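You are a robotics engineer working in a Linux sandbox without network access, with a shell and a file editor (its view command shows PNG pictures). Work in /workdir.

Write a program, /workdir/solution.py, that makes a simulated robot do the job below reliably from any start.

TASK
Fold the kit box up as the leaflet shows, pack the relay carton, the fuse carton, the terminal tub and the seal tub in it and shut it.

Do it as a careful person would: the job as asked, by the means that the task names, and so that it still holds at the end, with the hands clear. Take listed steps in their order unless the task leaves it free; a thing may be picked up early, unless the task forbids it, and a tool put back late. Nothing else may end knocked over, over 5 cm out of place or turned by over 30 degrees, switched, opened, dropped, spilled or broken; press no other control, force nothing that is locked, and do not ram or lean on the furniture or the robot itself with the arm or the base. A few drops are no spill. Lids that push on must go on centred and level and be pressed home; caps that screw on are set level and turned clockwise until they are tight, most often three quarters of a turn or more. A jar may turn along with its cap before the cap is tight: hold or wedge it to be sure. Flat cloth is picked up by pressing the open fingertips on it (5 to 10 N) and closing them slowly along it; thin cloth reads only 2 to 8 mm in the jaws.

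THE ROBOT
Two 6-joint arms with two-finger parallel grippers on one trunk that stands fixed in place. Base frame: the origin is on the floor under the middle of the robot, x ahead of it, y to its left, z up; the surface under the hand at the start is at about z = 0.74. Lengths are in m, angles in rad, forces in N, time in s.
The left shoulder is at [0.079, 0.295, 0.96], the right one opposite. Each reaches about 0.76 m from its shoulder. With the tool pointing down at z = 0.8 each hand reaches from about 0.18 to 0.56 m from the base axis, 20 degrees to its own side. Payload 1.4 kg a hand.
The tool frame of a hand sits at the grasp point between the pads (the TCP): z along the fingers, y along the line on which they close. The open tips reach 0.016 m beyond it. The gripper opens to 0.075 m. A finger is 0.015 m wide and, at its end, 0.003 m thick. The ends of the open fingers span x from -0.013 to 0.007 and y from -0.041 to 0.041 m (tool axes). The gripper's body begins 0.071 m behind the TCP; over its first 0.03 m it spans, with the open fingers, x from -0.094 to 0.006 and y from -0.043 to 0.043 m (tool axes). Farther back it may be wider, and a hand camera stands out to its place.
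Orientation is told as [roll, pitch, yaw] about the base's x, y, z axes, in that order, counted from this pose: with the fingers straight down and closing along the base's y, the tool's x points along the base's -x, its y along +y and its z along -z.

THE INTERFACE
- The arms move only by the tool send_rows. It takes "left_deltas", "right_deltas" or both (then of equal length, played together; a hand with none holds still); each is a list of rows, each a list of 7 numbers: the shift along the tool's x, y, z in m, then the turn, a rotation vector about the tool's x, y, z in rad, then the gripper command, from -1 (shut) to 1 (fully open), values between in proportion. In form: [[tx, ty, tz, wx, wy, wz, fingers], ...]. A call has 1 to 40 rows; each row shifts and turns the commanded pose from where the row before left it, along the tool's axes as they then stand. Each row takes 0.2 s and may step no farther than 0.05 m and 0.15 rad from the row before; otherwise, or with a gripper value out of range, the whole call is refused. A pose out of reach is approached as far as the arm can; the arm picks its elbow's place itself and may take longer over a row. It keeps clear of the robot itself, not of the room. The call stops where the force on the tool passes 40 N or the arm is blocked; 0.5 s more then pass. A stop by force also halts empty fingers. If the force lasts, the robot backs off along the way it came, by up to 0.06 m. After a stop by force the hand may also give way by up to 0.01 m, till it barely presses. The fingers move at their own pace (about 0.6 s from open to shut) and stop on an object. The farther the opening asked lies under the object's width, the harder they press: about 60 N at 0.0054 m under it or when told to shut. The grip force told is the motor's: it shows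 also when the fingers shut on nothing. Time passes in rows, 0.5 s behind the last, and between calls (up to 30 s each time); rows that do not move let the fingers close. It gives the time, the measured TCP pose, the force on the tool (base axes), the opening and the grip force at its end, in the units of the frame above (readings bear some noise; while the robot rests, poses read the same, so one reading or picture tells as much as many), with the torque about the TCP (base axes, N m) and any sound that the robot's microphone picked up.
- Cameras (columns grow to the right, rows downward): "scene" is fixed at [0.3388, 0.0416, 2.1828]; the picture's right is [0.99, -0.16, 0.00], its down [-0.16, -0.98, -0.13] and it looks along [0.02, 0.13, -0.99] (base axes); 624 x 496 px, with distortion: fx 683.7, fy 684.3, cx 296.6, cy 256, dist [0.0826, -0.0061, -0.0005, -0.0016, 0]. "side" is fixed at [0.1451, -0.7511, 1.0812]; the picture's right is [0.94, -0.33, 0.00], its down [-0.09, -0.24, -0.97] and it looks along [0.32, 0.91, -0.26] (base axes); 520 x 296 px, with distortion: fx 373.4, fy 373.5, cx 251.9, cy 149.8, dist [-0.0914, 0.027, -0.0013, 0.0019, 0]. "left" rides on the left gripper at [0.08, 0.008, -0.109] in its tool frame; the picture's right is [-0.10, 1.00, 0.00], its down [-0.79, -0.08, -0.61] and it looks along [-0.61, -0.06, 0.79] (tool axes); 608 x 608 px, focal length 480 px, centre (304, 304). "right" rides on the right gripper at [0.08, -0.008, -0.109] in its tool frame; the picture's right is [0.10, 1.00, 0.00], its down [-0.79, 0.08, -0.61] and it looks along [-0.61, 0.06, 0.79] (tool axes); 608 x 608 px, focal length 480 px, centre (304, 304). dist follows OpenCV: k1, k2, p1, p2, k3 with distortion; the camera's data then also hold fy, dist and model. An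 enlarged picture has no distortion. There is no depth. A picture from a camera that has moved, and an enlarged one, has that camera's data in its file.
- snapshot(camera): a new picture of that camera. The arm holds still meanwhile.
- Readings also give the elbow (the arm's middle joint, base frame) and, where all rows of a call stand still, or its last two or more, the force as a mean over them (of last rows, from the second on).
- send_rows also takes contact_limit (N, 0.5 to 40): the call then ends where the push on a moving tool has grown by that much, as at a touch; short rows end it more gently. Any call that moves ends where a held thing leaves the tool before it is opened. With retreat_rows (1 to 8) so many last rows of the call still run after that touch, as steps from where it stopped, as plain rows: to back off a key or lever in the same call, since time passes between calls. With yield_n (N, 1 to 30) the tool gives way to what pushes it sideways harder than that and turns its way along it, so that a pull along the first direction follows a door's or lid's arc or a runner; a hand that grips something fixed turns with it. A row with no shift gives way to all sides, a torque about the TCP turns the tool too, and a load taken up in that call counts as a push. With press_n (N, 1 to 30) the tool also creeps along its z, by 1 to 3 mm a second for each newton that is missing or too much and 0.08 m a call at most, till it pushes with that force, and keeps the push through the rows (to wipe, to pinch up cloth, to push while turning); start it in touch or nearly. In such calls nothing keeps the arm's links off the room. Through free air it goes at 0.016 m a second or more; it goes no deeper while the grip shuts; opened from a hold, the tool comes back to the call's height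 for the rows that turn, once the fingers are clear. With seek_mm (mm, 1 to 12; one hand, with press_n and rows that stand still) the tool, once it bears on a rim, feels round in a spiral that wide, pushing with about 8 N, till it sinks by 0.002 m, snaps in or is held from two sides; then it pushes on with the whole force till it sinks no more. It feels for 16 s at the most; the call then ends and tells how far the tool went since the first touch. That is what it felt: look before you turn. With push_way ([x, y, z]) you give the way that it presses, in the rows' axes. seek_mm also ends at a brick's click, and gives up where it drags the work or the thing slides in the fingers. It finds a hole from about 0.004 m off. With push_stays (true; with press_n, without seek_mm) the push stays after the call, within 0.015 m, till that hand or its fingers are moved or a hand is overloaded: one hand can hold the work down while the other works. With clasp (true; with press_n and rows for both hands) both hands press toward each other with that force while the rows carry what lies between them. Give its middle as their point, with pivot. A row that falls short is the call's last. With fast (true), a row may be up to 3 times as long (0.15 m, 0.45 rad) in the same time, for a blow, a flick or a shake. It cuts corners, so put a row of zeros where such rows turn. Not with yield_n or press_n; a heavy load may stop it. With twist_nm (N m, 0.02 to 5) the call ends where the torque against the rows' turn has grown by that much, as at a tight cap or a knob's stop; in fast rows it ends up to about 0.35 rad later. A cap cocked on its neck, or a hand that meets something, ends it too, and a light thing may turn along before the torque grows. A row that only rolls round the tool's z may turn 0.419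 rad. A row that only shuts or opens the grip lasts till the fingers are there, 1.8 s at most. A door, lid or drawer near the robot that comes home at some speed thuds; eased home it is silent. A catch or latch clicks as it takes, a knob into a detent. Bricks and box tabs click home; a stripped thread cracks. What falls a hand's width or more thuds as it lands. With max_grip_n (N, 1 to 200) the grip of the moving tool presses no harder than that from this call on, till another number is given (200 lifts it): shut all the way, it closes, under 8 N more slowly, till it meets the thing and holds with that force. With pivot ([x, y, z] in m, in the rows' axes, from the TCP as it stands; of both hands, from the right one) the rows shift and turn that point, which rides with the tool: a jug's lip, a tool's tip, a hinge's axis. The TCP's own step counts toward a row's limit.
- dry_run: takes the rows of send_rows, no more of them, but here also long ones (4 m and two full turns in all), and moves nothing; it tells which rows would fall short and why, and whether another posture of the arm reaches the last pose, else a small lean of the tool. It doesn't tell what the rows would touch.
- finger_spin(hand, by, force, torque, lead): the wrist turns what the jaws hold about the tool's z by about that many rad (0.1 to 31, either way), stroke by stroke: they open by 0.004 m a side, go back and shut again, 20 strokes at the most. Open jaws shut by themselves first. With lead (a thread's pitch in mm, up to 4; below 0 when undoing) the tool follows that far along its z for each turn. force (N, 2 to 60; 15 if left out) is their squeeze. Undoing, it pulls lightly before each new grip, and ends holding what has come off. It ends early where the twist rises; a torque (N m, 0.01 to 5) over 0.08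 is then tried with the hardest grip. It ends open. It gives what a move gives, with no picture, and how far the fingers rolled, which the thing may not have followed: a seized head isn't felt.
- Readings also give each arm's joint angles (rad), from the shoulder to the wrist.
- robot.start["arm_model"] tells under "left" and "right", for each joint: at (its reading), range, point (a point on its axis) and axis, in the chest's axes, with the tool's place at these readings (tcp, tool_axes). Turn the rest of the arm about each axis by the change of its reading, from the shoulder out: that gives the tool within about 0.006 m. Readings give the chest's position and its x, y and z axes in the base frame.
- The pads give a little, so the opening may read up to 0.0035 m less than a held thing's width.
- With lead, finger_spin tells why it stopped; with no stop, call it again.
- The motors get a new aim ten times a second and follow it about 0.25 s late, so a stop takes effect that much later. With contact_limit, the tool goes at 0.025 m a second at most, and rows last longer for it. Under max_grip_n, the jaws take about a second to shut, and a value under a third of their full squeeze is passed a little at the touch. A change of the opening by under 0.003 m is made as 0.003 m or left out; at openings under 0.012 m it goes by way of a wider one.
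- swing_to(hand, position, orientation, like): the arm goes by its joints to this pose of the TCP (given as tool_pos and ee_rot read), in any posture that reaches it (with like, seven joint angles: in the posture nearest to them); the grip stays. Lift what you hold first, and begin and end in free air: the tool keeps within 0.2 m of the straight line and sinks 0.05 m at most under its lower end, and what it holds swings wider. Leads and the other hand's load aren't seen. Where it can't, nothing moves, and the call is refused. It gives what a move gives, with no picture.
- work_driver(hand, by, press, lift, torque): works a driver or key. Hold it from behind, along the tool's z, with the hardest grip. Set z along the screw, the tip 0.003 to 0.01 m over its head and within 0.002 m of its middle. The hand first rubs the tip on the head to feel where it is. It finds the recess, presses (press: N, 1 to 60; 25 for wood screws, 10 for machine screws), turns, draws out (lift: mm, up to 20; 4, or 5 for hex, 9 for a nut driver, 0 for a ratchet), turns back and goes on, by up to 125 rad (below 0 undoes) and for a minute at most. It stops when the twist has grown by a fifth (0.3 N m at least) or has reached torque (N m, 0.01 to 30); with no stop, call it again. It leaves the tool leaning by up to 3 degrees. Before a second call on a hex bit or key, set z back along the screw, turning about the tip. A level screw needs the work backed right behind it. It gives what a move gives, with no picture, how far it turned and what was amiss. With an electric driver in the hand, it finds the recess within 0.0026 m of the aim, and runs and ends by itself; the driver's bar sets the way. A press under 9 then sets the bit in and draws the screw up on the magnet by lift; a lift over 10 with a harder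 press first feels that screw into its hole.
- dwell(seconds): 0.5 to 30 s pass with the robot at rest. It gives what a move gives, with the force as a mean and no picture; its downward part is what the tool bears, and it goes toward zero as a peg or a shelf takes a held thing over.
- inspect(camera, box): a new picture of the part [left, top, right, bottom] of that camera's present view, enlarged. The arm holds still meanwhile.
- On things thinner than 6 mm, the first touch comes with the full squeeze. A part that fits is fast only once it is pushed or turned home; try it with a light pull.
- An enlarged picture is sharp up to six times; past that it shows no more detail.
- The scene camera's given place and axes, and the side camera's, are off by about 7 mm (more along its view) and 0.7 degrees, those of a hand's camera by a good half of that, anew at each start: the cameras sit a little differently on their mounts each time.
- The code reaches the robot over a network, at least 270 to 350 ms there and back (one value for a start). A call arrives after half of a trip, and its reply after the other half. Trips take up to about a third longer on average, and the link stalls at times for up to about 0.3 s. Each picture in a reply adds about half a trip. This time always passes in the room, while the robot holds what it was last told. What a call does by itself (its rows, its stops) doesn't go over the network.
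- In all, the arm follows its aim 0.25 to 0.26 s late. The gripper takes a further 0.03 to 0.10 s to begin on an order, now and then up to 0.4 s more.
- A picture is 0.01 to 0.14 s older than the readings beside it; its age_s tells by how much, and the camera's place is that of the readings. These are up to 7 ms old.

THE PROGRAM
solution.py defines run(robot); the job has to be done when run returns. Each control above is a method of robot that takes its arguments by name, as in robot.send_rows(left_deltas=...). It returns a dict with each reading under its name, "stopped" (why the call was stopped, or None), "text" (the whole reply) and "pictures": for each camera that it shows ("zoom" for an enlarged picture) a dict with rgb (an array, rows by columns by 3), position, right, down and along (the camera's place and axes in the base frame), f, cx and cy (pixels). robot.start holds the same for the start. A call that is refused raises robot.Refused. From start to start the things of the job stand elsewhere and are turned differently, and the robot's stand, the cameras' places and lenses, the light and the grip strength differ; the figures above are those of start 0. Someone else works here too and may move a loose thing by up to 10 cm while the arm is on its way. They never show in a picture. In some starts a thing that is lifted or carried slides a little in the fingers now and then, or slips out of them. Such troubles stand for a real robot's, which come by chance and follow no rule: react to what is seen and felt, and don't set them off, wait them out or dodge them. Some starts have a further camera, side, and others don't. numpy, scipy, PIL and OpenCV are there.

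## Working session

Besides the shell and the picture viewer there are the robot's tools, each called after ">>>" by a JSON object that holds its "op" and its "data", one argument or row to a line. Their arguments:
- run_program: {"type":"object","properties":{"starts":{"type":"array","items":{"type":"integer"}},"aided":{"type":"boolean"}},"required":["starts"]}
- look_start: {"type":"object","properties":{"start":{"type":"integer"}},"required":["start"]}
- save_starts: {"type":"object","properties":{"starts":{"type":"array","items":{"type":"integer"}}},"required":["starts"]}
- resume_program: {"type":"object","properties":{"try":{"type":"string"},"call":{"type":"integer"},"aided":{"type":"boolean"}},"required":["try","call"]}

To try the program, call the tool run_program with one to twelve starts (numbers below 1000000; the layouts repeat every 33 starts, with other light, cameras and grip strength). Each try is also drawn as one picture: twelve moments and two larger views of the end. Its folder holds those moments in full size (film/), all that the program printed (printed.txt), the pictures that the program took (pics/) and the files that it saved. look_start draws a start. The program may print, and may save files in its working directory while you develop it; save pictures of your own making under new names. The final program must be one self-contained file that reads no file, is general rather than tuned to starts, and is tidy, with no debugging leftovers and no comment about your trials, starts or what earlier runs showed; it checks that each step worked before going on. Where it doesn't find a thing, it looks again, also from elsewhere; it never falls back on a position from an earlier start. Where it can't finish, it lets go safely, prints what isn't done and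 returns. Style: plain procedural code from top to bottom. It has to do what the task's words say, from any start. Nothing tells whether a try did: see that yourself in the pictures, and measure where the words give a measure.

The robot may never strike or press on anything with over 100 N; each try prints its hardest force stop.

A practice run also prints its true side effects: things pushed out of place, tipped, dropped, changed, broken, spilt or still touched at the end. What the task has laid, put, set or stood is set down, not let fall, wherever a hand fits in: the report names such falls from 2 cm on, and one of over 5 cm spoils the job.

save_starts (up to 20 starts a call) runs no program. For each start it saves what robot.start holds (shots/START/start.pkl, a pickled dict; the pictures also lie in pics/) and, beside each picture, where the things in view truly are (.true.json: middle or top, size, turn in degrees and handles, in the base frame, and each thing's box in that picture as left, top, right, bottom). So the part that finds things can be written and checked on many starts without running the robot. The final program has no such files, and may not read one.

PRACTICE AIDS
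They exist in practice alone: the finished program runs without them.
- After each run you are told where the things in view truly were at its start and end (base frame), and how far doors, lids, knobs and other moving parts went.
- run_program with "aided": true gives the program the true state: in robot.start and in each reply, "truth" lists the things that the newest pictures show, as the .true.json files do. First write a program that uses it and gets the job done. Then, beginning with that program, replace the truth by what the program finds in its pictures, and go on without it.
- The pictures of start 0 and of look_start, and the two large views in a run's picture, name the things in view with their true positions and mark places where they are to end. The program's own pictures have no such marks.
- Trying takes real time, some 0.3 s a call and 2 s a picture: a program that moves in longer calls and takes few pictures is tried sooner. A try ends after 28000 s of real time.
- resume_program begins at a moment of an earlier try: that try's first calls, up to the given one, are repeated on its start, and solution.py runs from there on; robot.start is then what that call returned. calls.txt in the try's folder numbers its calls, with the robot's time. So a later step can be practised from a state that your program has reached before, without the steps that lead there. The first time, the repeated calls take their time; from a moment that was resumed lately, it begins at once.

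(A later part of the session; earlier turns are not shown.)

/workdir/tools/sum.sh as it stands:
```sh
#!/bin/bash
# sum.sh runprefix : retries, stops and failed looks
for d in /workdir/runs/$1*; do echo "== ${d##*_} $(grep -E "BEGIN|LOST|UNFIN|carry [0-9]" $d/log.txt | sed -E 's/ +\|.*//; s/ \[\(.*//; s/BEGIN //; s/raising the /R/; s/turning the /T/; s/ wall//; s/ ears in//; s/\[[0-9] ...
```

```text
truly, at the start (base frame, m): kit box middle [0.438, 0.017, 0.741], turned -58.0 degrees; relay carton middle [0.48, 0.281, 0.755], turned 88.0 degrees; kit box inside top [0.44, 0.018, 0.743], turned -58.0 degrees; fuse carton middle [0.291, 0.241, 0.75], turned 20.0 degrees; terminal tub middle [0.332, -0.215, 0.753], turned -144.0 degrees; seal tub middle [0.605, -0.096, 0.751], turned 133.0 degrees; kit box inner wall middle [0.321, -0.055, 0.741], turned to 0.0 degrees (shut 90.0, open 0.0); kit box wall top middle [0.342, -0.042, 0.741], turned to -0.0 degrees (shut 90.0, open 0.0); kit box front wall middle [0.363, -0.029, 0.741], turned to -0.0 degrees (shut 90.0, open 0.0); kit box right front ear middle [0.418, -0.122, 0.741], turned to -0.0 degrees (shut 90.0, open 0.0); kit box left front ear middle [0.305, 0.062, 0.741], turned to -0.0 degrees (shut 90.0, open 0.0); kit box left side middle [0.382, 0.109, 0.741], turned to 0.0 degrees (shut 90.0, open 0.0); kit box right side middle [0.495, -0.075, 0.741], turned to 0.0 degrees (shut 90.0, open 0.0); kit box left back ear middle [0.456, 0.155, 0.741], turned to 0.0 degrees (shut 90.0, open 0.0); kit box back wall middle [0.514, 0.063, 0.741], turned to -0.0 degrees (shut 90.0, open 0.0); kit box left lid wing middle [0.535, 0.192, 0.741], turned to 0.0 degrees (shut 90.0, open 0.0)
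truly, at the end (base frame, m): kit box middle [0.381, 0.001, 0.741], turned -91.0 degrees; relay carton middle [0.404, 0.036, 0.758], turned 90.0 degrees; kit box inside top [0.382, 0.001, 0.743], turned -91.0 degrees; fuse carton middle [0.358, 0.038, 0.753], turned -91.0 degrees; terminal tub middle [0.399, -0.044, 0.756], turned 108.0 degrees; seal tub middle [0.356, -0.02, 0.754], turned -47.0 degrees; kit box left front ear middle [0.318, 0.062, 0.763], turned to 89.5 degrees (shut 90.0, open 0.0); kit box right front ear middle [0.316, -0.057, 0.763], turned to 89.5 degrees (shut 90.0, open 0.0); kit box left side middle [0.382, 0.088, 0.763], turned to 89.0 degrees (shut 90.0, open 0.0); kit box left lid wing middle [0.387, 0.081, 0.769], turned to 95.2 degrees (shut 90.0, open 0.0); kit box right side middle [0.379, -0.086, 0.763], turned to 89.0 degrees (shut 90.0, open 0.0); kit box right lid wing middle [0.383, -0.079, 0.769], turned to 98.2 degrees (shut 90.0, open 0.0); kit box wall top middle [0.317, 0.002, 0.785], turned to 79.2 degrees (shut 90.0, open 0.0); kit box front wall middle [0.314, 0.002, 0.763], turned to 89.4 degrees (shut 90.0, open 0.0); kit box lid flap middle [0.325, 0.002, 0.769], turned to 87.0 degrees (shut 90.0, open 0.0); kit box inner wall middle [0.321, 0.002, 0.765], turned to 99.7 degrees (shut 90.0, open 0.0)
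truly, parts that move: kit box inner wall turns from 90 (shut) to 0 (open) degrees: 0 at the start, 0 to 110.7 on the way, 99.7 at the end; kit box wall top turns from 90 (shut) to 0 (open) degrees: -0 at the start, -0 to 98 on the way, 79.2 at the end; kit box front wall turns from 90 (shut) to 0 (open) degrees: -0 at the start, -0 to 91.8 on the way, 89.4 at the end; kit box right front ear turns from 90 (shut) to 0 (open) degrees: -0 at the start, -23.3 to 131.6 on the way, 89.5 at the end; kit box left front ear turns from 90 (shut) to 0 (open) degrees: -0 at the start, -23.6 to 146.3 on the way, 89.5 at the end; kit box left side turns from 90 (shut) to 0 (open) degrees: 0 at the start, 0 to 144.4 on the way, 89 at the end; kit box right side turns from 90 (shut) to 0 (open) degrees: 0 at the start, 0 to 144.3 on the way, 89 at the end; kit box left back ear turns from 90 (shut) to 0 (open) degrees: 0 at the start, -23.6 to 155.5 on the way, 89.6 at the end
done  | rside=89 lside=89 rfe=90 lfe=90 front=89 top=79 inner=100 rwing=98 lwing=95 flap=87 (381 1 741 y-91 t0)

start 67: the program ran to its end; ended at 1213 s after 523 calls; force stops 0; side effects: none; picture: runs/088_start67/film.png
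truly, at the start (base frame, m): kit box middle [0.365, -0.138, 0.741], turned -94.0 degrees; relay carton middle [0.379, 0.165, 0.755], turned 36.0 degrees; kit box inside top [0.367, -0.138, 0.743], turned -94.0 degrees; fuse carton middle [0.418, 0.097, 0.75], turned 164.0 degrees; terminal tub middle [0.453, -0.335, 0.753], turned -108.0 degrees; seal tub middle [0.36, -0.313, 0.751], turned 23.0 degrees; kit box right side middle [0.358, -0.246, 0.741], turned to 0.0 degrees (shut 90.0, open 0.0); kit box left front ear middle [0.282, -0.025, 0.741], turned to -0.0 degrees (shut 90.0, open 0.0); kit box right front ear middle [0.268, -0.24, 0.741], turned to -0.0 degrees (shut 90.0, open 0.0); kit box right back ear middle [0.446, -0.251, 0.741], turned to 0.0 degrees (shut 90.0, open 0.0); kit box left side middle [0.372, -0.03, 0.741], turned to 0.0 degrees (shut 90.0, open 0.0); kit box wall top middle [0.252, -0.131, 0.741], turned to -0.0 degrees (shut 90.0, open 0.0); kit box front wall middle [0.277, -0.132, 0.741], turned to -0.0 degrees (shut 90.0, open 0.0); kit box inner wall middle [0.228, -0.129, 0.741], turned to 0.0 degrees (shut 90.0, open 0.0); kit box right lid wing middle [0.533, -0.247, 0.741], turned to 0.0 degrees (shut 90.0, open 0.0); kit box left back ear middle [0.46, -0.036, 0.741], turned to 0.0 degrees (shut 90.0, open 0.0)
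truly, at the end (base frame, m): kit box middle [0.374, -0.001, 0.741], turned -94.0 degrees; relay carton middle [0.398, 0.036, 0.758], turned -94.0 degrees; kit box inside top [0.375, -0.001, 0.743], turned -94.0 degrees; fuse carton middle [0.352, 0.037, 0.753], turned 85.0 degrees; seal tub middle [0.349, -0.019, 0.754], turned -67.0 degrees; kit box left front ear middle [0.315, 0.064, 0.763], turned to 89.5 degrees (shut 90.0, open 0.0); kit box right front ear middle [0.306, -0.055, 0.763], turned to 89.5 degrees (shut 90.0, open 0.0); kit box right side middle [0.367, -0.087, 0.763], turned to 89.0 degrees (shut 90.0, open 0.0); kit box left side middle [0.38, 0.086, 0.763], turned to 89.0 degrees (shut 90.0, open 0.0); kit box right lid wing middle [0.372, -0.082, 0.769], turned to 92.1 degrees (shut 90.0, open 0.0); kit box left lid wing middle [0.384, 0.079, 0.769], turned to 97.7 degrees (shut 90.0, open 0.0); kit box wall top middle [0.31, 0.004, 0.785], turned to 79.3 degrees (shut 90.0, open 0.0); kit box front wall middle [0.307, 0.004, 0.763], turned to 89.4 degrees (shut 90.0, open 0.0); kit box inner wall middle [0.314, 0.004, 0.765], turned to 99.6 degrees (shut 90.0, open 0.0); kit box lid flap middle [0.319, 0.004, 0.768], turned to 86.9 degrees (shut 90.0, open 0.0); kit box lid middle [0.381, -0.001, 0.785], turned to 92.5 degrees (shut 90.0, open 0.0)
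truly, parts that move: kit box right side turns from 90 (shut) to 0 (open) degrees: 0 at the start, -0.1 to 142.9 on the way, 89 at the end; kit box left front ear turns from 90 (shut) to 0 (open) degrees: -0 at the start, -15.2 to 144.4 on the way, 89.5 at the end; kit box right front ear turns from 90 (shut) to 0 (open) degrees: -0 at the start, -19.6 to 141.3 on the way, 89.5 at the end; kit box right back ear turns from 90 (shut) to 0 (open) degrees: 0 at the start, -19.6 to 156.2 on the way, 89.4 at the end; kit box left side turns from 90 (shut) to 0 (open) degrees: 0 at the start, 0 to 141.6 on the way, 89 at the end; kit box wall top turns from 90 (shut) to 0 (open) degrees: -0 at the start, -0 to 97.1 on the way, 79.3 at the end; kit box front wall turns from 90 (shut) to 0 (open) degrees: -0 at the start, -0 to 92 on the way, 89.4 at the end; kit box inner wall turns from 90 (shut) to 0 (open) degrees: 0 at the start, 0 to 110.1 on the way, 99.6 at the end
done  | rside=89 lside=89 rfe=90 lfe=90 front=89 top=79 inner=100 rwing=92 lwing=98 flap=87 (374 -1 741 y-94 t0)

start 68: the program ran to its end; ended at 1127 s after 479 calls; force stops 0; side effects: none; picture: runs/088_start68/film.png
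truly, at the start (base frame, m): kit box middle [0.444, 0.012, 0.741], turned -74.0 degrees; relay carton middle [0.414, 0.277, 0.755], turned 76.0 degrees; kit box inside top [0.446, 0.012, 0.743], turned -74.0 degrees; fuse carton middle [0.516, 0.301, 0.75], turned -23.0 degrees; terminal tub middle [0.356, -0.194, 0.753], turned -150.0 degrees; seal tub middle [0.526, -0.25, 0.751], turned 46.0 degrees; kit box right front ear middle [0.387, -0.117, 0.741], turned to -0.0 degrees (shut 90.0, open 0.0); kit box inner wall middle [0.312, -0.026, 0.741], turned to -0.0 degrees (shut 90.0, open 0.0); kit box wall top middle [0.335, -0.019, 0.741], turned to -0.0 degrees (shut 90.0, open 0.0); kit box front wall middle [0.359, -0.012, 0.741], turned to -0.0 degrees (shut 90.0, open 0.0); kit box right side middle [0.474, -0.092, 0.741], turned to 0.0 degrees (shut 90.0, open 0.0); kit box left front ear middle [0.328, 0.091, 0.741], turned to -0.0 degrees (shut 90.0, open 0.0); kit box left side middle [0.415, 0.116, 0.741], turned to 0.0 degrees (shut 90.0, open 0.0); kit box right back ear middle [0.558, -0.068, 0.741], turned to 0.0 degrees (shut 90.0, open 0.0); kit box back wall middle [0.529, 0.036, 0.741], turned to -0.0 degrees (shut 90.0, open 0.0); kit box left back ear middle [0.499, 0.139, 0.741], turned to 0.0 degrees (shut 90.0, open 0.0)
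truly, at the end (base frame, m): kit box middle [0.384, 0.007, 0.741], turned -92.0 degrees; relay carton middle [0.41, 0.044, 0.758], turned 88.0 degrees; kit box inside top [0.386, 0.007, 0.743], turned -92.0 degrees; fuse carton middle [0.363, 0.046, 0.753], turned -92.0 degrees; terminal tub middle [0.403, -0.037, 0.756], turned 93.0 degrees; seal tub middle [0.359, -0.01, 0.754], turned -59.0 degrees; kit box left front ear middle [0.323, 0.069, 0.763], turned to 89.5 degrees (shut 90.0, open 0.0); kit box right front ear middle [0.319, -0.05, 0.763], turned to 89.5 degrees (shut 90.0, open 0.0); kit box left side middle [0.387, 0.094, 0.763], turned to 89.0 degrees (shut 90.0, open 0.0); kit box left lid wing middle [0.392, 0.088, 0.769], turned to 93.9 degrees (shut 90.0, open 0.0); kit box right side middle [0.381, -0.08, 0.763], turned to 89.0 degrees (shut 90.0, open 0.0); kit box right lid wing middle [0.385, -0.075, 0.769], turned to 92.4 degrees (shut 90.0, open 0.0); kit box wall top middle [0.321, 0.009, 0.785], turned to 79.5 degrees (shut 90.0, open 0.0); kit box front wall middle [0.317, 0.009, 0.763], turned to 89.4 degrees (shut 90.0, open 0.0); kit box lid flap middle [0.329, 0.009, 0.768], turned to 86.9 degrees (shut 90.0, open 0.0); kit box inner wall middle [0.324, 0.009, 0.765], turned to 99.4 degrees (shut 90.0, open 0.0)
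truly, parts that move: kit box right front ear turns from 90 (shut) to 0 (open) degrees: -0 at the start, -20.9 to 139.4 on the way, 89.5 at the end; kit box inner wall turns from 90 (shut) to 0 (open) degrees: -0 at the start, -0 to 111.2 on the way, 99.4 at the end; kit box wall top turns from 90 (shut) to 0 (open) degrees: -0 at the start, -0 to 98.3 on the way, 79.5 at the end; kit box front wall turns from 90 (shut) to 0 (open) degrees: -0 at the start, -0 to 91.5 on the way, 89.4 at the end; kit box right side turns from 90 (shut) to 0 (open) degrees: 0 at the start, 0 to 143.4 on the way, 89 at the end; kit box left front ear turns from 90 (shut) to 0 (open) degrees: -0 at the start, -26.5 to 144.3 on the way, 89.5 at the end; kit box left side turns from 90 (shut) to 0 (open) degrees: 0 at the start, 0 to 145.5 on the way, 89 at the end; kit box right back ear turns from 90 (shut) to 0 (open) degrees: 0 at the start, -20.9 to 154.5 on the way, 89.4 at the end
done  | rside=89 lside=89 rfe=90 lfe=90 front=89 top=80 inner=99 rwing=92 lwing=94 flap=87 (384 7 741 y-92 t0)

start 69: the program ran to its end; ended at 1159 s after 500 calls; force stops 0; side effects: none; picture: runs/088_start69/film.png
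truly, at the start (base frame, m): kit box middle [0.423, -0.036, 0.741], turned -80.0 degrees; relay carton middle [0.474, 0.204, 0.755], turned 44.0 degrees; kit box inside top [0.425, -0.035, 0.743], turned -80.0 degrees; fuse carton middle [0.354, 0.131, 0.75], turned 147.0 degrees; terminal tub middle [0.435, -0.233, 0.753], turned -59.0 degrees; seal tub middle [0.307, -0.234, 0.751], turned -17.0 degrees; kit box left front ear middle [0.315, 0.055, 0.741], turned to -0.0 degrees (shut 90.0, open 0.0); kit box right front ear middle [0.353, -0.158, 0.741], turned to -0.0 degrees (shut 90.0, open 0.0); kit box left side middle [0.404, 0.071, 0.741], turned to 0.0 degrees (shut 90.0, open 0.0); kit box right side middle [0.442, -0.142, 0.741], turned to 0.0 degrees (shut 90.0, open 0.0); kit box front wall middle [0.336, -0.051, 0.741], turned to -0.0 degrees (shut 90.0, open 0.0); kit box wall top middle [0.312, -0.055, 0.741], turned to -0.0 degrees (shut 90.0, open 0.0); kit box inner wall middle [0.287, -0.059, 0.741], turned to 0.0 degrees (shut 90.0, open 0.0); kit box left back ear middle [0.491, 0.086, 0.741], turned to 0.0 degrees (shut 90.0, open 0.0); kit box right back ear middle [0.528, -0.127, 0.741], turned to 0.0 degrees (shut 90.0, open 0.0); kit box back wall middle [0.51, -0.021, 0.741], turned to -0.0 degrees (shut 90.0, open 0.0)
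truly, at the end (base frame, m): kit box middle [0.374, 0.012, 0.741], turned -91.0 degrees; relay carton middle [0.398, 0.047, 0.758], turned -87.0 degrees; kit box inside top [0.376, 0.012, 0.743], turned -91.0 degrees; fuse carton middle [0.35, 0.049, 0.753], turned 89.0 degrees; terminal tub middle [0.393, -0.031, 0.756], turned 177.0 degrees; seal tub middle [0.349, -0.006, 0.754], turned -144.0 degrees; kit box left front ear middle [0.312, 0.073, 0.763], turned to 89.5 degrees (shut 90.0, open 0.0); kit box left side middle [0.376, 0.099, 0.763], turned to 89.0 degrees (shut 90.0, open 0.0); kit box left lid wing middle [0.38, 0.093, 0.769], turned to 93.8 degrees (shut 90.0, open 0.0); kit box right front ear middle [0.31, -0.046, 0.763], turned to 89.5 degrees (shut 90.0, open 0.0); kit box right side middle [0.373, -0.074, 0.763], turned to 89.0 degrees (shut 90.0, open 0.0); kit box right lid wing middle [0.377, -0.068, 0.769], turned to 97.3 degrees (shut 90.0, open 0.0); kit box wall top middle [0.311, 0.013, 0.785], turned to 79.3 degrees (shut 90.0, open 0.0); kit box front wall middle [0.308, 0.014, 0.763], turned to 89.4 degrees (shut 90.0, open 0.0); kit box lid flap middle [0.319, 0.013, 0.768], turned to 86.8 degrees (shut 90.0, open 0.0); kit box inner wall middle [0.315, 0.013, 0.765], turned to 99.6 degrees (shut 90.0, open 0.0)
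truly, parts that move: kit box left front ear turns from 90 (shut) to 0 (open) degrees: -0 at the start, -25.5 to 137 on the way, 89.5 at the end; kit box right front ear turns from 90 (shut) to 0 (open) degrees: -0 at the start, -24.4 to 146.1 on the way, 89.5 at the end; kit box left side turns from 90 (shut) to 0 (open) degrees: 0 at the start, -0.1 to 145.1 on the way, 89 at the end; kit box right side turns from 90 (shut) to 0 (open) degrees: 0 at the start, 0 to 144.7 on the way, 89 at the end; kit box front wall turns from 90 (shut) to 0 (open) degrees: -0 at the start, -0 to 91.6 on the way, 89.4 at the end; kit box wall top turns from 90 (shut) to 0 (open) degrees: -0 at the start, -0 to 98.4 on the way, 79.3 at the end; kit box inner wall turns from 90 (shut) to 0 (open) degrees: 0 at the start, 0 to 110.9 on the way, 99.6 at the end; kit box left back ear turns from 90 (shut) to 0 (open) degrees: 0 at the start, -25.4 to 154.9 on the way, 89.5 at the end
done  | rside=89 lside=89 rfe=90 lfe=90 front=89 top=79 inner=100 rwing=97 lwing=94 flap=87 (374 12 741 y-91 t0)

start 70: the program ran to its end; ended at 1203 s after 504 calls; force stops 0; side effects: none; picture: runs/088_start70/film.png
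truly, at the start (base frame, m): kit box middle [0.365, -0.086, 0.741], turned -95.0 degrees; relay carton middle [0.383, 0.11, 0.755], turned 104.0 degrees; kit box inside top [0.367, -0.086, 0.743], turned -95.0 degrees; fuse carton middle [0.391, 0.245, 0.75], turned 31.0 degrees; terminal tub middle [0.304, -0.295, 0.753], turned 93.0 degrees; seal tub middle [0.492, -0.377, 0.751], turned -161.0 degrees; kit box left front ear middle [0.286, 0.03, 0.741], turned to -0.0 degrees (shut 90.0, open 0.0); kit box left side middle [0.375, 0.022, 0.741], turned to 0.0 degrees (shut 90.0, open 0.0); kit box left back ear middle [0.463, 0.013, 0.741], turned to 0.0 degrees (shut 90.0, open 0.0); kit box front wall middle [0.277, -0.077, 0.741], turned to -0.0 degrees (shut 90.0, open 0.0); kit box wall top middle [0.253, -0.075, 0.741], turned to -0.0 degrees (shut 90.0, open 0.0); kit box inner wall middle [0.228, -0.073, 0.741], turned to -0.0 degrees (shut 90.0, open 0.0); kit box right side middle [0.355, -0.193, 0.741], turned to 0.0 degrees (shut 90.0, open 0.0); kit box right front ear middle [0.265, -0.185, 0.741], turned to -0.0 degrees (shut 90.0, open 0.0); kit box back wall middle [0.453, -0.094, 0.741], turned to -0.0 degrees (shut 90.0, open 0.0); kit box right back ear middle [0.442, -0.201, 0.741], turned to 0.0 degrees (shut 90.0, open 0.0)
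truly, at the end (base frame, m): kit box middle [0.382, 0.001, 0.741], turned -93.0 degrees; relay carton middle [0.407, 0.037, 0.758], turned 87.0 degrees; kit box inside top [0.384, 0.001, 0.743], turned -93.0 degrees; fuse carton middle [0.359, 0.041, 0.753], turned -94.0 degrees; terminal tub middle [0.401, -0.046, 0.756], turned 12.0 degrees; seal tub middle [0.359, -0.016, 0.754], turned 104.0 degrees; kit box right front ear middle [0.315, -0.054, 0.763], turned to 89.5 degrees (shut 90.0, open 0.0); kit box left front ear middle [0.322, 0.065, 0.763], turned to 89.5 degrees (shut 90.0, open 0.0); kit box right side middle [0.377, -0.085, 0.763], turned to 89.0 degrees (shut 90.0, open 0.0); kit box right lid wing middle [0.381, -0.079, 0.769], turned to 96.7 degrees (shut 90.0, open 0.0); kit box left side middle [0.387, 0.088, 0.763], turned to 89.0 degrees (shut 90.0, open 0.0); kit box left lid wing middle [0.391, 0.081, 0.769], turned to 96.5 degrees (shut 90.0, open 0.0); kit box wall top middle [0.318, 0.005, 0.785], turned to 79.6 degrees (shut 90.0, open 0.0); kit box front wall middle [0.315, 0.005, 0.763], turned to 89.4 degrees (shut 90.0, open 0.0); kit box lid flap middle [0.327, 0.005, 0.768], turned to 86.9 degrees (shut 90.0, open 0.0); kit box inner wall middle [0.322, 0.005, 0.765], turned to 99.3 degrees (shut 90.0, open 0.0)
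truly, parts that move: kit box left front ear turns from 90 (shut) to 0 (open) degrees: -0 at the start, -24.8 to 139.7 on the way, 89.5 at the end; kit box left side turns from 90 (shut) to 0 (open) degrees: 0 at the start, 0 to 144.9 on the way, 89 at the end; kit box left back ear turns from 90 (shut) to 0 (open) degrees: 0 at the start, -24.8 to 155.7 on the way, 89.6 at the end; kit box front wall turns from 90 (shut) to 0 (open) degrees: -0 at the start, -0 to 91.1 on the way, 89.4 at the end; kit box wall top turns from 90 (shut) to 0 (open) degrees: -0 at the start, -0 to 97.8 on the way, 79.6 at the end; kit box inner wall turns from 90 (shut) to 0 (open) degrees: -0 at the start, -0 to 111.1 on the way, 99.3 at the end; kit box right side turns from 90 (shut) to 0 (open) degrees: 0 at the start, 0 to 143.4 on the way, 89 at the end; kit box right front ear turns from 90 (shut) to 0 (open) degrees: -0 at the start, -21 to 147.5 on the way, 89.5 at the end
done  | rside=89 lside=89 rfe=90 lfe=90 front=89 top=80 inner=99 rwing=97 lwing=96 flap=87 (382 1 741 y-93 t0)

start 72: the program ran to its end; ended at 1215 s after 535 calls; force stops 0; side effects: none; picture: runs/088_start72/film.png
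truly, at the start (base frame, m): kit box middle [0.479, -0.029, 0.741], turned 4.0 degrees; relay carton middle [0.337, 0.228, 0.755], turned 158.0 degrees; kit box inside top [0.479, -0.027, 0.743], turned 4.0 degrees; fuse carton middle [0.478, 0.318, 0.75], turned 13.0 degrees; terminal tub middle [0.305, -0.255, 0.753], turned -67.0 degrees; seal tub middle [0.629, -0.216, 0.751], turned -70.0 degrees; kit box left lid wing middle [0.37, 0.138, 0.741], turned to 0.0 degrees (shut 90.0, open 0.0); kit box left front ear middle [0.377, -0.126, 0.741], turned to -0.0 degrees (shut 90.0, open 0.0); kit box left back ear middle [0.366, 0.051, 0.741], turned to 0.0 degrees (shut 90.0, open 0.0); kit box left side middle [0.371, -0.036, 0.741], turned to 0.0 degrees (shut 90.0, open 0.0); kit box lid middle [0.468, 0.142, 0.741], turned to -0.0 degrees (shut 90.0, open 0.0); kit box lid flap middle [0.463, 0.22, 0.741], turned to 0.0 degrees (shut 90.0, open 0.0); kit box front wall middle [0.485, -0.117, 0.741], turned to -0.0 degrees (shut 90.0, open 0.0); kit box back wall middle [0.473, 0.059, 0.741], turned to -0.0 degrees (shut 90.0, open 0.0); kit box wall top middle [0.486, -0.142, 0.741], turned to -0.0 degrees (shut 90.0, open 0.0); kit box inner wall middle [0.488, -0.166, 0.741], turned to 0.0 degrees (shut 90.0, open 0.0)
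truly, at the end (base frame, m): kit box middle [0.379, 0.002, 0.741], turned -92.0 degrees; relay carton middle [0.403, 0.038, 0.758], turned 90.0 degrees; kit box inside top [0.381, 0.002, 0.743], turned -92.0 degrees; fuse carton middle [0.356, 0.039, 0.753], turned -92.0 degrees; terminal tub middle [0.396, -0.041, 0.756], turned 177.0 degrees; seal tub middle [0.353, -0.017, 0.754], turned 106.0 degrees; kit box left front ear middle [0.318, 0.065, 0.763], turned to 89.5 degrees (shut 90.0, open 0.0); kit box right front ear middle [0.313, -0.055, 0.763], turned to 89.5 degrees (shut 90.0, open 0.0); kit box left side middle [0.383, 0.089, 0.763], turned to 89.0 degrees (shut 90.0, open 0.0); kit box left lid wing middle [0.387, 0.082, 0.769], turned to 97.1 degrees (shut 90.0, open 0.0); kit box right side middle [0.375, -0.085, 0.763], turned to 89.0 degrees (shut 90.0, open 0.0); kit box right lid wing middle [0.38, -0.077, 0.769], turned to 98.6 degrees (shut 90.0, open 0.0); kit box wall top middle [0.315, 0.005, 0.785], turned to 79.1 degrees (shut 90.0, open 0.0); kit box front wall middle [0.312, 0.005, 0.763], turned to 89.4 degrees (shut 90.0, open 0.0); kit box lid flap middle [0.324, 0.005, 0.768], turned to 86.9 degrees (shut 90.0, open 0.0); kit box inner wall middle [0.319, 0.005, 0.765], turned to 99.8 degrees (shut 90.0, open 0.0)
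truly, parts that move: kit box left lid wing turns from 90 (shut) to 0 (open) degrees: 0 at the start, 0 to 164.6 on the way, 97.1 at the end; kit box left front ear turns from 90 (shut) to 0 (open) degrees: -0 at the start, -12.7 to 144.8 on the way, 89.5 at the end; kit box left back ear turns from 90 (shut) to 0 (open) degrees: 0 at the start, -12.7 to 153.2 on the way, 89.5 at the end; kit box left side turns from 90 (shut) to 0 (open) degrees: 0 at the start, 0 to 140.4 on the way, 89 at the end; kit box lid turns from 90 (shut) to 0 (open) degrees: -0 at the start, -0 to 92.5 on the way, 92.5 at the end; kit box lid flap turns from 90 (shut) to 0 (open) degrees: 0 at the start, -1.4 to 117 on the way, 86.9 at the end; kit box front wall turns from 90 (shut) to 0 (open) degrees: -0 at the start, -0 to 91.7 on the way, 89.4 at the end; kit box back wall turns from 90 (shut) to 0 (open) degrees: -0 at the start, -0.5 to 90.6 on the way, 87.1 at the end
done  | rside=89 lside=89 rfe=90 lfe=90 front=89 top=79 inner=100 rwing=99 lwing=97 flap=87 (379 2 741 y-92 t0)

start 85: the program ran to its end; ended at 1246 s after 530 calls; force stops 0; side effects: none; picture: runs/088_start85/film.png
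truly, at the start (base frame, m): kit box middle [0.405, -0.037, 0.741], turned -110.0 degrees; relay carton middle [0.34, 0.198, 0.755], turned 150.0 degrees; kit box inside top [0.407, -0.038, 0.743], turned -110.0 degrees; fuse carton middle [0.485, 0.197, 0.75], turned 159.0 degrees; terminal tub middle [0.308, -0.235, 0.753], turned -166.0 degrees; seal tub middle [0.402, -0.244, 0.751], turned 77.0 degrees; kit box right front ear middle [0.283, -0.107, 0.741], turned to -0.0 degrees (shut 90.0, open 0.0); kit box right side middle [0.368, -0.139, 0.741], turned to 0.0 degrees (shut 90.0, open 0.0); kit box front wall middle [0.323, -0.007, 0.741], turned to -0.0 degrees (shut 90.0, open 0.0); kit box left front ear middle [0.358, 0.095, 0.741], turned to -0.0 degrees (shut 90.0, open 0.0); kit box wall top middle [0.299, 0.002, 0.741], turned to -0.0 degrees (shut 90.0, open 0.0); kit box inner wall middle [0.276, 0.01, 0.741], turned to -0.0 degrees (shut 90.0, open 0.0); kit box right back ear middle [0.45, -0.169, 0.741], turned to 0.0 degrees (shut 90.0, open 0.0); kit box left side middle [0.443, 0.064, 0.741], turned to 0.0 degrees (shut 90.0, open 0.0); kit box back wall middle [0.488, -0.068, 0.741], turned to -0.0 degrees (shut 90.0, open 0.0); kit box right lid wing middle [0.534, -0.19, 0.741], turned to 0.0 degrees (shut 90.0, open 0.0)
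truly, at the end (base frame, m): kit box middle [0.384, 0.002, 0.741], turned -92.0 degrees; relay carton middle [0.407, 0.041, 0.758], turned 89.0 degrees; kit box inside top [0.385, 0.002, 0.743], turned -92.0 degrees; fuse carton middle [0.36, 0.038, 0.753], turned 88.0 degrees; terminal tub middle [0.403, -0.042, 0.756], turned 100.0 degrees; seal tub middle [0.36, -0.017, 0.754], turned -35.0 degrees; kit box left front ear middle [0.322, 0.064, 0.763], turned to 89.5 degrees (shut 90.0, open 0.0); kit box right front ear middle [0.318, -0.055, 0.763], turned to 89.5 degrees (shut 90.0, open 0.0); kit box left side middle [0.386, 0.089, 0.763], turned to 89.0 degrees (shut 90.0, open 0.0); kit box right side middle [0.381, -0.084, 0.763], turned to 89.0 degrees (shut 90.0, open 0.0); kit box left lid wing middle [0.39, 0.083, 0.769], turned to 95.9 degrees (shut 90.0, open 0.0); kit box right lid wing middle [0.385, -0.078, 0.769], turned to 96.2 degrees (shut 90.0, open 0.0); kit box wall top middle [0.32, 0.004, 0.785], turned to 79.7 degrees (shut 90.0, open 0.0); kit box front wall middle [0.317, 0.005, 0.763], turned to 89.4 degrees (shut 90.0, open 0.0); kit box lid flap middle [0.328, 0.004, 0.769], turned to 87.0 degrees (shut 90.0, open 0.0); kit box inner wall middle [0.324, 0.004, 0.765], turned to 99.2 degrees (shut 90.0, open 0.0)
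truly, parts that move: kit box right front ear turns from 90 (shut) to 0 (open) degrees: -0 at the start, -19.3 to 147.9 on the way, 89.5 at the end; kit box right side turns from 90 (shut) to 0 (open) degrees: 0 at the start, -0.1 to 142.8 on the way, 89 at the end; kit box front wall turns from 90 (shut) to 0 (open) degrees: -0 at the start, -0 to 92 on the way, 89.4 at the end; kit box left front ear turns from 90 (shut) to 0 (open) degrees: -0 at the start, -25.9 to 141.8 on the way, 89.5 at the end; kit box wall top turns from 90 (shut) to 0 (open) degrees: -0 at the start, -0 to 98.2 on the way, 79.7 at the end; kit box inner wall turns from 90 (shut) to 0 (open) degrees: -0 at the start, -0 to 111.1 on the way, 99.2 at the end; kit box right back ear turns from 90 (shut) to 0 (open) degrees: 0 at the start, -19.2 to 155.7 on the way, 89.4 at the end; kit box left side turns from 90 (shut) to 0 (open) degrees: 0 at the start, -0.1 to 145.3 on the way, 89 at the end
done  | rside=89 lside=89 rfe=90 lfe=90 front=89 top=80 inner=99 rwing=96 lwing=96 flap=87 (384 2 741 y-92 t0)

start 86: the program ran to its end; ended at 1267 s after 537 calls; force stops 0; side effects: none; picture: runs/088_start86/film.png
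truly, at the start (base frame, m): kit box middle [0.426, 0.176, 0.741], turned -131.0 degrees; relay carton middle [0.456, 0.409, 0.755], turned 14.0 degrees; kit box inside top [0.427, 0.175, 0.743], turned -131.0 degrees; fuse carton middle [0.321, 0.402, 0.75], turned -65.0 degrees; terminal tub middle [0.479, -0.131, 0.753], turned 123.0 degrees; seal tub middle [0.584, -0.093, 0.751], turned -56.0 degrees; kit box inner wall middle [0.321, 0.266, 0.741], turned to 0.0 degrees (shut 90.0, open 0.0); kit box wall top middle [0.34, 0.25, 0.741], turned to -0.0 degrees (shut 90.0, open 0.0); kit box front wall middle [0.359, 0.234, 0.741], turned to -0.0 degrees (shut 90.0, open 0.0); kit box left front ear middle [0.428, 0.317, 0.741], turned to -0.0 degrees (shut 90.0, open 0.0); kit box right front ear middle [0.287, 0.153, 0.741], turned to -0.0 degrees (shut 90.0, open 0.0); kit box left side middle [0.496, 0.258, 0.741], turned to 0.0 degrees (shut 90.0, open 0.0); kit box right side middle [0.355, 0.094, 0.741], turned to 0.0 degrees (shut 90.0, open 0.0); kit box back wall middle [0.492, 0.118, 0.741], turned to -0.0 degrees (shut 90.0, open 0.0); kit box left back ear middle [0.562, 0.2, 0.741], turned to 0.0 degrees (shut 90.0, open 0.0); kit box right back ear middle [0.421, 0.037, 0.741], turned to 0.0 degrees (shut 90.0, open 0.0)
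truly, at the end (base frame, m): kit box middle [0.373, 0.008, 0.741], turned -92.0 degrees; relay carton middle [0.397, 0.046, 0.758], turned -90.0 degrees; kit box inside top [0.375, 0.008, 0.743], turned -92.0 degrees; fuse carton middle [0.35, 0.046, 0.753], turned -92.0 degrees; terminal tub middle [0.392, -0.04, 0.756], turned -2.0 degrees; seal tub middle [0.35, -0.012, 0.754], turned 79.0 degrees; kit box left front ear middle [0.312, 0.07, 0.763], turned to 89.5 degrees (shut 90.0, open 0.0); kit box right front ear middle [0.308, -0.05, 0.763], turned to 89.5 degrees (shut 90.0, open 0.0); kit box left side middle [0.377, 0.095, 0.763], turned to 89.0 degrees (shut 90.0, open 0.0); kit box right side middle [0.37, -0.079, 0.763], turned to 89.0 degrees (shut 90.0, open 0.0); kit box left lid wing middle [0.381, 0.088, 0.769], turned to 96.7 degrees (shut 90.0, open 0.0); kit box right lid wing middle [0.375, -0.072, 0.769], turned to 97.8 degrees (shut 90.0, open 0.0); kit box wall top middle [0.31, 0.01, 0.785], turned to 79.6 degrees (shut 90.0, open 0.0); kit box front wall middle [0.307, 0.01, 0.763], turned to 89.4 degrees (shut 90.0, open 0.0); kit box lid flap middle [0.318, 0.01, 0.769], turned to 87.0 degrees (shut 90.0, open 0.0); kit box inner wall middle [0.314, 0.01, 0.765], turned to 99.3 degrees (shut 90.0, open 0.0)
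truly, parts that move: kit box inner wall turns from 90 (shut) to 0 (open) degrees: 0 at the start, 0 to 110.3 on the way, 99.3 at the end; kit box wall top turns from 90 (shut) to 0 (open) degrees: -0 at the start, -0 to 98.4 on the way, 79.6 at the end; kit box front wall turns from 90 (shut) to 0 (open) degrees: -0 at the start, -0 to 92.5 on the way, 89.4 at the end; kit box left front ear turns from 90 (shut) to 0 (open) degrees: -0 at the start, -14.5 to 142 on the way, 89.5 at the end; kit box right front ear turns from 90 (shut) to 0 (open) degrees: -0 at the start, -13.7 to 142.5 on the way, 89.5 at the end; kit box left side turns from 90 (shut) to 0 (open) degrees: 0 at the start, 0 to 141.3 on the way, 89 at the end; kit box right side turns from 90 (shut) to 0 (open) degrees: 0 at the start, -0.1 to 140.9 on the way, 89 at the end; kit box back wall turns from 90 (shut) to 0 (open) degrees: -0 at the start, -0.5 to 90.6 on the way, 87 at the end
done  | rside=89 lside=89 rfe=90 lfe=90 front=89 top=80 inner=99 rwing=98 lwing=97 flap=87 (373 8 741 y-92 t0)

start 87: the program ran to its end; ended at 1468 s after 633 calls; force stops 5, the hardest at 40 N; side effects: none; picture: runs/088_start87/film.png
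truly, at the start (base frame, m): kit box middle [0.379, -0.038, 0.741], turned -118.0 degrees; relay carton middle [0.502, 0.129, 0.755], turned 65.0 degrees; kit box inside top [0.381, -0.039, 0.743], turned -118.0 degrees; fuse carton middle [0.385, 0.182, 0.75], turned 23.0 degrees; terminal tub middle [0.269, -0.25, 0.753], turned -143.0 degrees; seal tub middle [0.399, -0.343, 0.751], turned -73.0 degrees; kit box right side middle [0.329, -0.134, 0.741], turned to 0.0 degrees (shut 90.0, open 0.0); kit box right back ear middle [0.407, -0.174, 0.741], turned to 0.0 degrees (shut 90.0, open 0.0); kit box right front ear middle [0.249, -0.092, 0.741], turned to -0.0 degrees (shut 90.0, open 0.0); kit box right lid wing middle [0.488, -0.205, 0.741], turned to 0.0 degrees (shut 90.0, open 0.0); kit box back wall middle [0.458, -0.079, 0.741], turned to -0.0 degrees (shut 90.0, open 0.0); kit box front wall middle [0.301, 0.003, 0.741], turned to -0.0 degrees (shut 90.0, open 0.0); kit box lid middle [0.531, -0.117, 0.741], turned to -0.0 degrees (shut 90.0, open 0.0); kit box wall top middle [0.279, 0.015, 0.741], turned to -0.0 degrees (shut 90.0, open 0.0); kit box inner wall middle [0.257, 0.026, 0.741], turned to 0.0 degrees (shut 90.0, open 0.0); kit box lid flap middle [0.601, -0.154, 0.741], turned to 0.0 degrees (shut 90.0, open 0.0)
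truly, at the end (base frame, m): kit box middle [0.381, -0.005, 0.741], turned -93.0 degrees; relay carton middle [0.407, 0.034, 0.758], turned 87.0 degrees; kit box inside top [0.383, -0.005, 0.743], turned -93.0 degrees; fuse carton middle [0.362, 0.033, 0.753], turned -94.0 degrees; terminal tub middle [0.399, -0.051, 0.756], turned 108.0 degrees; seal tub middle [0.356, -0.021, 0.754], turned -159.0 degrees; kit box left front ear middle [0.321, 0.058, 0.763], turned to 89.5 degrees (shut 90.0, open 0.0); kit box right front ear middle [0.315, -0.061, 0.763], turned to 89.5 degrees (shut 90.0, open 0.0); kit box left side middle [0.386, 0.082, 0.763], turned to 89.5 degrees (shut 90.0, open 0.0); kit box right side middle [0.376, -0.091, 0.763], turned to 89.5 degrees (shut 90.0, open 0.0); kit box left lid wing middle [0.391, 0.075, 0.766], turned to 97.3 degrees (shut 90.0, open 0.0); kit box right lid wing middle [0.382, -0.085, 0.766], turned to 95.6 degrees (shut 90.0, open 0.0); kit box wall top middle [0.318, -0.001, 0.785], turned to 79.0 degrees (shut 90.0, open 0.0); kit box front wall middle [0.315, -0.001, 0.763], turned to 89.4 degrees (shut 90.0, open 0.0); kit box inner wall middle [0.322, -0.001, 0.765], turned to 99.9 degrees (shut 90.0, open 0.0); kit box lid flap middle [0.326, -0.002, 0.763], turned to 84.7 degrees (shut 90.0, open 0.0)
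truly, parts that move: kit box right side turns from 90 (shut) to 0 (open) degrees: 0 at the start, 0 to 142 on the way, 89.5 at the end; kit box right back ear turns from 90 (shut) to 0 (open) degrees: 0 at the start, -16.9 to 154.4 on the way, 89.4 at the end; kit box right front ear turns from 90 (shut) to 0 (open) degrees: -0 at the start, -17 to 147.6 on the way, 89.5 at the end; kit box right lid wing turns from 90 (shut) to 0 (open) degrees: 0 at the start, -0.1 to 162.7 on the way, 95.6 at the end; kit box back wall turns from 90 (shut) to 0 (open) degrees: -0 at the start, -0.8 to 90.6 on the way, 87.2 at the end; kit box front wall turns from 90 (shut) to 0 (open) degrees: -0 at the start, -0 to 91.6 on the way, 89.4 at the end; kit box lid turns from 90 (shut) to 0 (open) degrees: -0 at the start, -0 to 94.9 on the way, 94.9 at the end; kit box wall top turns from 90 (shut) to 0 (open) degrees: -0 at the start, -0 to 98.5 on the way, 79 at the end
done  | rside=90 lside=90 rfe=90 lfe=90 front=89 top=79 inner=100 rwing=96 lwing=97 flap=85 (381 -5 741 y-93 t0)
```

```bash
cd /workdir; tools/sum.sh 088
```

```text
== start55 c6/6 Rright Rleft Tleft Tright roll mv Rfront Rlid Rlid mv W shut 
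== start57 c7/7 Rright Rleft Tleft Tright roll Rfront Rlid W shut 
== start59 UNFINISHED the box could not be made out 
[5] look scene False fit 0.00 n0 r0 c76 box [ 525. -132.] 102.0 (513 -129 741 y103 t0) 
[7] look scene False fit 0.00 n0 r0 c60 box [ 525. -132.] 102.0 (513 -129 741 y103 t0) 
[9] look scene False fit 0.00 n0 r0 c30 box [ 525. -132.] 102.0 (513 -129 741 y103 t0) 
[11] look scene False fit 0.00 n0 r0 c60 box [ 525. -132.] 102.0 (513 -129 741 y103 t0) 
== start66 c7/7 Rright Rleft Tleft Tright roll Rfront Rlid W shut 
== start67 c5/5 Rright Rleft Tleft Tright roll mv Rfront Rlid mv W shut 
== start68 c5/5 c4/4 Rright Rleft Tleft Tright roll Rfront Rlid W shut 
== start69 c3/3 Rright Rleft Tleft Tright roll Rfront Rlid W shut 
== start70 c5/5 Rright Rleft Tleft Tright roll mv Rfront Rlid mv W shut 
== start72 c10/17 c9/9 Rright Rleft Tleft Tright roll Rfront Rlid W shut 
== start85 c5/5 Rright Rleft Tleft Tright roll Rfront Rlid W shut 
== start86 c12/12 c10/10 c9/9 Rright Rleft Tleft Tright roll Rfront Rlid W shut 
[114] look scene False fit 0.07 n455 r40 c86980 box [437. -25.] -92.0 (427 132 742 y-119 t0) 
[135] look scene False fit 0.05 n459 r40 c77588 box [437. -25.] -92.0 (430 107 742 y-113 t0) 
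== start87 c8/8 Rright Rleft Tleft Tright roll mv Rfront Rlid LOST Rlid LOST LOST STAGE Rlid LOST LOST STAGE Rlid mv W shut 
[344] STOPPED stopped in row 1 (left hand): the force on the tool passed its limit at 40 N (the read
[360] STOPPED stopped in row 2 (left hand): the force on the tool passed its limit at 40 N (the read
[366] STOPPED stopped in row 2 (left hand): the force on the tool passed its limit at 40 N (the read
[380] STOPPED stopped in row 4 (left hand): the force on the tool passed its limit at 40 N (the read
[384] STOPPED stopped in row 5 (left hand): the force on the tool passed its limit at 40 N (the read
```

```bash
cd /workdir
cat runs/088_start59/log.txt | cut -c1-200 | head -30; sed -n '/BEGIN raising the lid/,/BEGIN moving/p' runs/088_start87/log.txt | sed -E 's/ (r|l)(fe|be|side|wing)=[0-9]+(\/[0-9?]+)?//g; s/ (front|top|inner)=[0-9]+(\/[0-9?]+)?//g' | cut -c1-230 | head -50
```

```text
[1] travel L[-200.   309.7  180.7] e[ 0.  -0.3  0.7] F[2 1 1] w75 |  (513 -129 741 y103 t0)
[2] travel R[-201.  -310.2  180.3] e[-1.  -0.2  0.3] F[ 4 -1  2] w75 |  (513 -129 741 y103 t0)
[5] look scene False fit 0.00 n0 r0 c76 box [ 525. -132.] 102.0 (513 -129 741 y103 t0) 
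[7] look scene False fit 0.00 n0 r0 c60 box [ 525. -132.] 102.0 (513 -129 741 y103 t0) 
[9] look scene False fit 0.00 n0 r0 c30 box [ 525. -132.] 102.0 (513 -129 741 y103 t0) 
[11] look scene False fit 0.00 n0 r0 c60 box [ 525. -132.] 102.0 (513 -129 741 y103 t0) 
[11] UNFINISHED the box could not be made out
[12] release L[498.9 226.7 180.4] e[-0.7  0.5 -0.2] F[ 0 -1  1] w75 |  (513 -129 741 y103 t0)
[13] release R[-105.4  355.9  180.4] e[ 0.6 -0.2  0.3] F[ 0 -2  0] w75 |  (513 -129 741 y103 t0)
[15] release L[499.1 227.2 216.2] e[-0.2  0.4  0.9] F[ 0  1 -2] w75 |  (513 -129 741 y103 t0)
[17] release R[-105.   357.3  214.1] e[ 0.7  0.8 -1.2] F[ 1  0 -3] w75 |  (513 -129 741 y103 t0)
[18] travel L[500.5 226.9 179.6] e[ 0.6  0.9 -0.4] F[ 0 -1  1] w75 |  (513 -129 741 y103 t0)
[19] travel R[-106.3  356.5  181.2] e[0.3 1.5 1.2] F[-2 -1  1] w75 |  (513 -129 741 y103 t0)
[339] BEGIN raising the lid  | (448 -137 742 y-95 t0) t802 real 1516
[340] travel L[-86.1   3.2  50.1] e[ 0.9 -1.8 -4.9] F[-2 -2  0] w30 | (448 -137 742 y-95 t0)
[341] look left True fit 0.74 n358 r6 c132 [ -4.9 -10.5 -10.3] box [ 437.4 -133.2] -95.2 (448 -137 742 y-95 t0)
[342] take_wall L[-86.3   3.1  18.3] e[ 0.7 -1.9 -3.7] F[-3 -5  1] w30 | (448 -137 742 y-95 t0)
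[344] STOPPED stopped in row 1 (left hand): the force on the tool passed its limit at 40 N (the readings are from after the stop); the commanded pose is now the measured one
[344] LOST  | (447 -136 742 y-95 t0) t810 real 1531
[345] release L[-88.4   1.3  20. ] e[2.2 2.9 5.5] F[5 7 0] w2 | (448 -136 742 y-95 t0)
[346] release R[173.4  -1.   83.5] e[-0.  -0.2 -0. ] F[ 0 -2  1] w0 | (448 -136 742 y-95 t0)
[348] release L[-86.8   0.7  63.3] e[1.3 4.1 8.7] F[-12 -15  -2] w20 | (448 -136 742 y-95 t0)
[350] release R[181.3  -2.3 116.9] e[-0.4 -1.5 -0.7] F[ 0  0 -1] w20 | (448 -136 742 y-95 t0)
[351] lift_hand L[-93.3  -8.6  79.1] e[-5.1 -5.2 -5.9] F[-5 -6 -4] w20 | (448 -136 742 y-95 t0)
[352] travel L[-171.1    1.4   80.2] e[-1.1  1.4 -4.8] F[ 4 11  0] w0 | (448 -136 742 y-95 t0)
[354] lift_hand R[181.7  -1.4 117.2] e[-0.1 -0.6 -0.3] F[ 0  2 -1] w20 | (448 -136 742 y-95 t0)
[355] travel R[170.6  -1.2  84.6] e[ 0.6 -1.2 -0.4] F[1 0 2] w0 | (448 -136 742 y-95 t0)
[357] look scene True fit 0.82 n421 r17 c0 box [ 437.7 -132. ] -95.3 (448 -136 742 y-95 t0)
[357] BEGIN raising the lid  | (448 -136 742 y-95 t0) t828 real 1559
[358] travel L[-80.7   7.   62. ] e[6.3 2.  7. ] F[-5 -5  1] w30 | (448 -136 742 y-95 t0)
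[359] look left True fit 0.90 n312 r40 c0 [-19.8 -30.1 -35.9] box [ 446.6 -141. ] -95.7 (447 -135 742 y-96 t0)
[360] STOPPED stopped in row 2 (left hand): the force on the tool passed its limit at 40 N (the readings are from after the stop); the commanded pose is now the measured one
[360] LOST  | (447 -134 742 y-96 t0) t833 real 1567
[361] release L[-120.9  -48.8   -6.2] e[-0.7 -0.8 -6.2] F[ 4  6 -1] w30 | (446 -131 742 y-96 t0)
[362] release R[163.6 -10.5  83.4] e[-0.1 -0.4 -0.6] F[0 1 1] w0 | (446 -131 742 y-96 t0)
[364] release L[-105.8  -29.9   40.7] e[11.2 17.8 12.1] F[-13 -17  -4] w40 | (446 -131 742 y-96 t0)
[366] STOPPED stopped in row 2 (left hand): the force on the tool passed its limit at 40 N (the readings are from after the stop); the commanded pose is now the measured one
[366] LOST STAGE  | (446 -131 742 y-96 t0) t842 real 1581
[367] release L[-115.7  -42.2   19.8] e[-4.1 -5.1 -4.2] F[-2 -1 -1] w40 | (446 -131 742 y-96 t0)
[368] release R[163.4 -11.5  84.7] e[-0.3  0.3  0.4] F[0 1 0] w20 | (446 -131 742 y-96 t0)
[370] release L[-103.5  -30.5   51.8] e[ 8.4 11.5 -3.8] F[-16 -19  -7] w50 | (446 -131 742 y-96 t0)
[372] release R[171.7 -11.4 115.7] e[-0.9 -0.4 -3. ] F[ 0  1 -2] w30 | (446 -131 742 y-96 t0)
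[373] travel L[-424.  -292.2  191.8] e[ 0.  -1.7 11.8] F[0 4 4] w75 | (446 -131 742 y-96 t0)
[375] travel R[ 193.1 -230.   179.2] e[ 0.2 -1.5 -0.8] F[0 1 1] w75 | (446 -131 742 y-96 t0)
[377] look scene True fit 0.80 n466 r18 c0 box [ 436.3 -127.4] -96.4 (446 -131 742 y-96 t0)
[377] BEGIN raising the lid  | (446 -131 742 y-96 t0) t861 real 1599
[378] travel L[-81.6  11.1  61.9] e[5.4 6.1 6.9] F[-4 -3  3] w30 | (446 -131 742 y-96 t0)
[379] look left True fit 0.90 n321 r40 c0 [-18.9 -29.3 -35.2] box [ 445.  -136.4] -96.8 (446 -131 742 y-97 t0)
[380] STOPPED stopped in row 4 (left hand): the force on the tool passed its limit at 40 N (the readings are from after the stop); the commanded pose is now the measured one
[380] LOST  | (445 -130 742 y-97 t0) t870 real 1608
[381] release L[-104.1  -22.    14.3] e[3.  3.9 9.6] F[-4 -6  1] w30 | (445 -130 742 y-97 t0)
[382] release R[ 201.7 -223.4  180.7] e[0.1 0.3 0.7] F[0 1 0] w75 | (445 -130 742 y-97 t0)
[384] STOPPED stopped in row 5 (left hand): the force on the tool passed its limit at 40 N (the readings are from after the stop); the commanded pose is now the measured one
[384] LOST STAGE  | (445 -130 742 y-97 t0) t876 real 1614
[385] release L[-104.7  -31.1   41.9] e[ 0.4 -1.9 -0.4] F[-4 -6  0] w40 | (445 -130 742 y-97 t0)
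[386] release R[ 201.9 -222.8  181.3] e[0.1 0.5 0.6] F[ 3  0 -1] w75 | (445 -130 742 y-97 t0)
[388] release L[-99.4 -29.8  56.1] e[  3.5   3.2 -22.6] F[-16 -19  -8] w50 | (445 -130 742 y-97 t0)
[390] release R[ 202.  -224.2  216.2] e[ 0.3 -0.8 -0.1] F[ 1  0 -1] w75 | (445 -130 742 y-97 t0)
[391] travel L[-415.7 -291.3  192.2] e[-1.4  4.8 12.2] F[0 4 2] w73 | (445 -130 742 y-97 t0)
[393] travel R[ 200.3 -222.3  180.1] e[-1.1  0.5  0.1] F[-1  0  2] w75 | (445 -130 742 y-97 t0)
[395] look scene True fit 0.85 n465 r19 c0 box [ 436.1 -126.5] -96.6 (445 -130 742 y-97 t0)
[395] BEGIN raising the lid  | (445 -130 742 y-97 t0) t893 real 1630
[396] travel L[-88.2   1.7  46.6] e[-1.2 -3.3 -8.4] F[-1 -2  2] w30 | (445 -130 742 y-97 t0)
```

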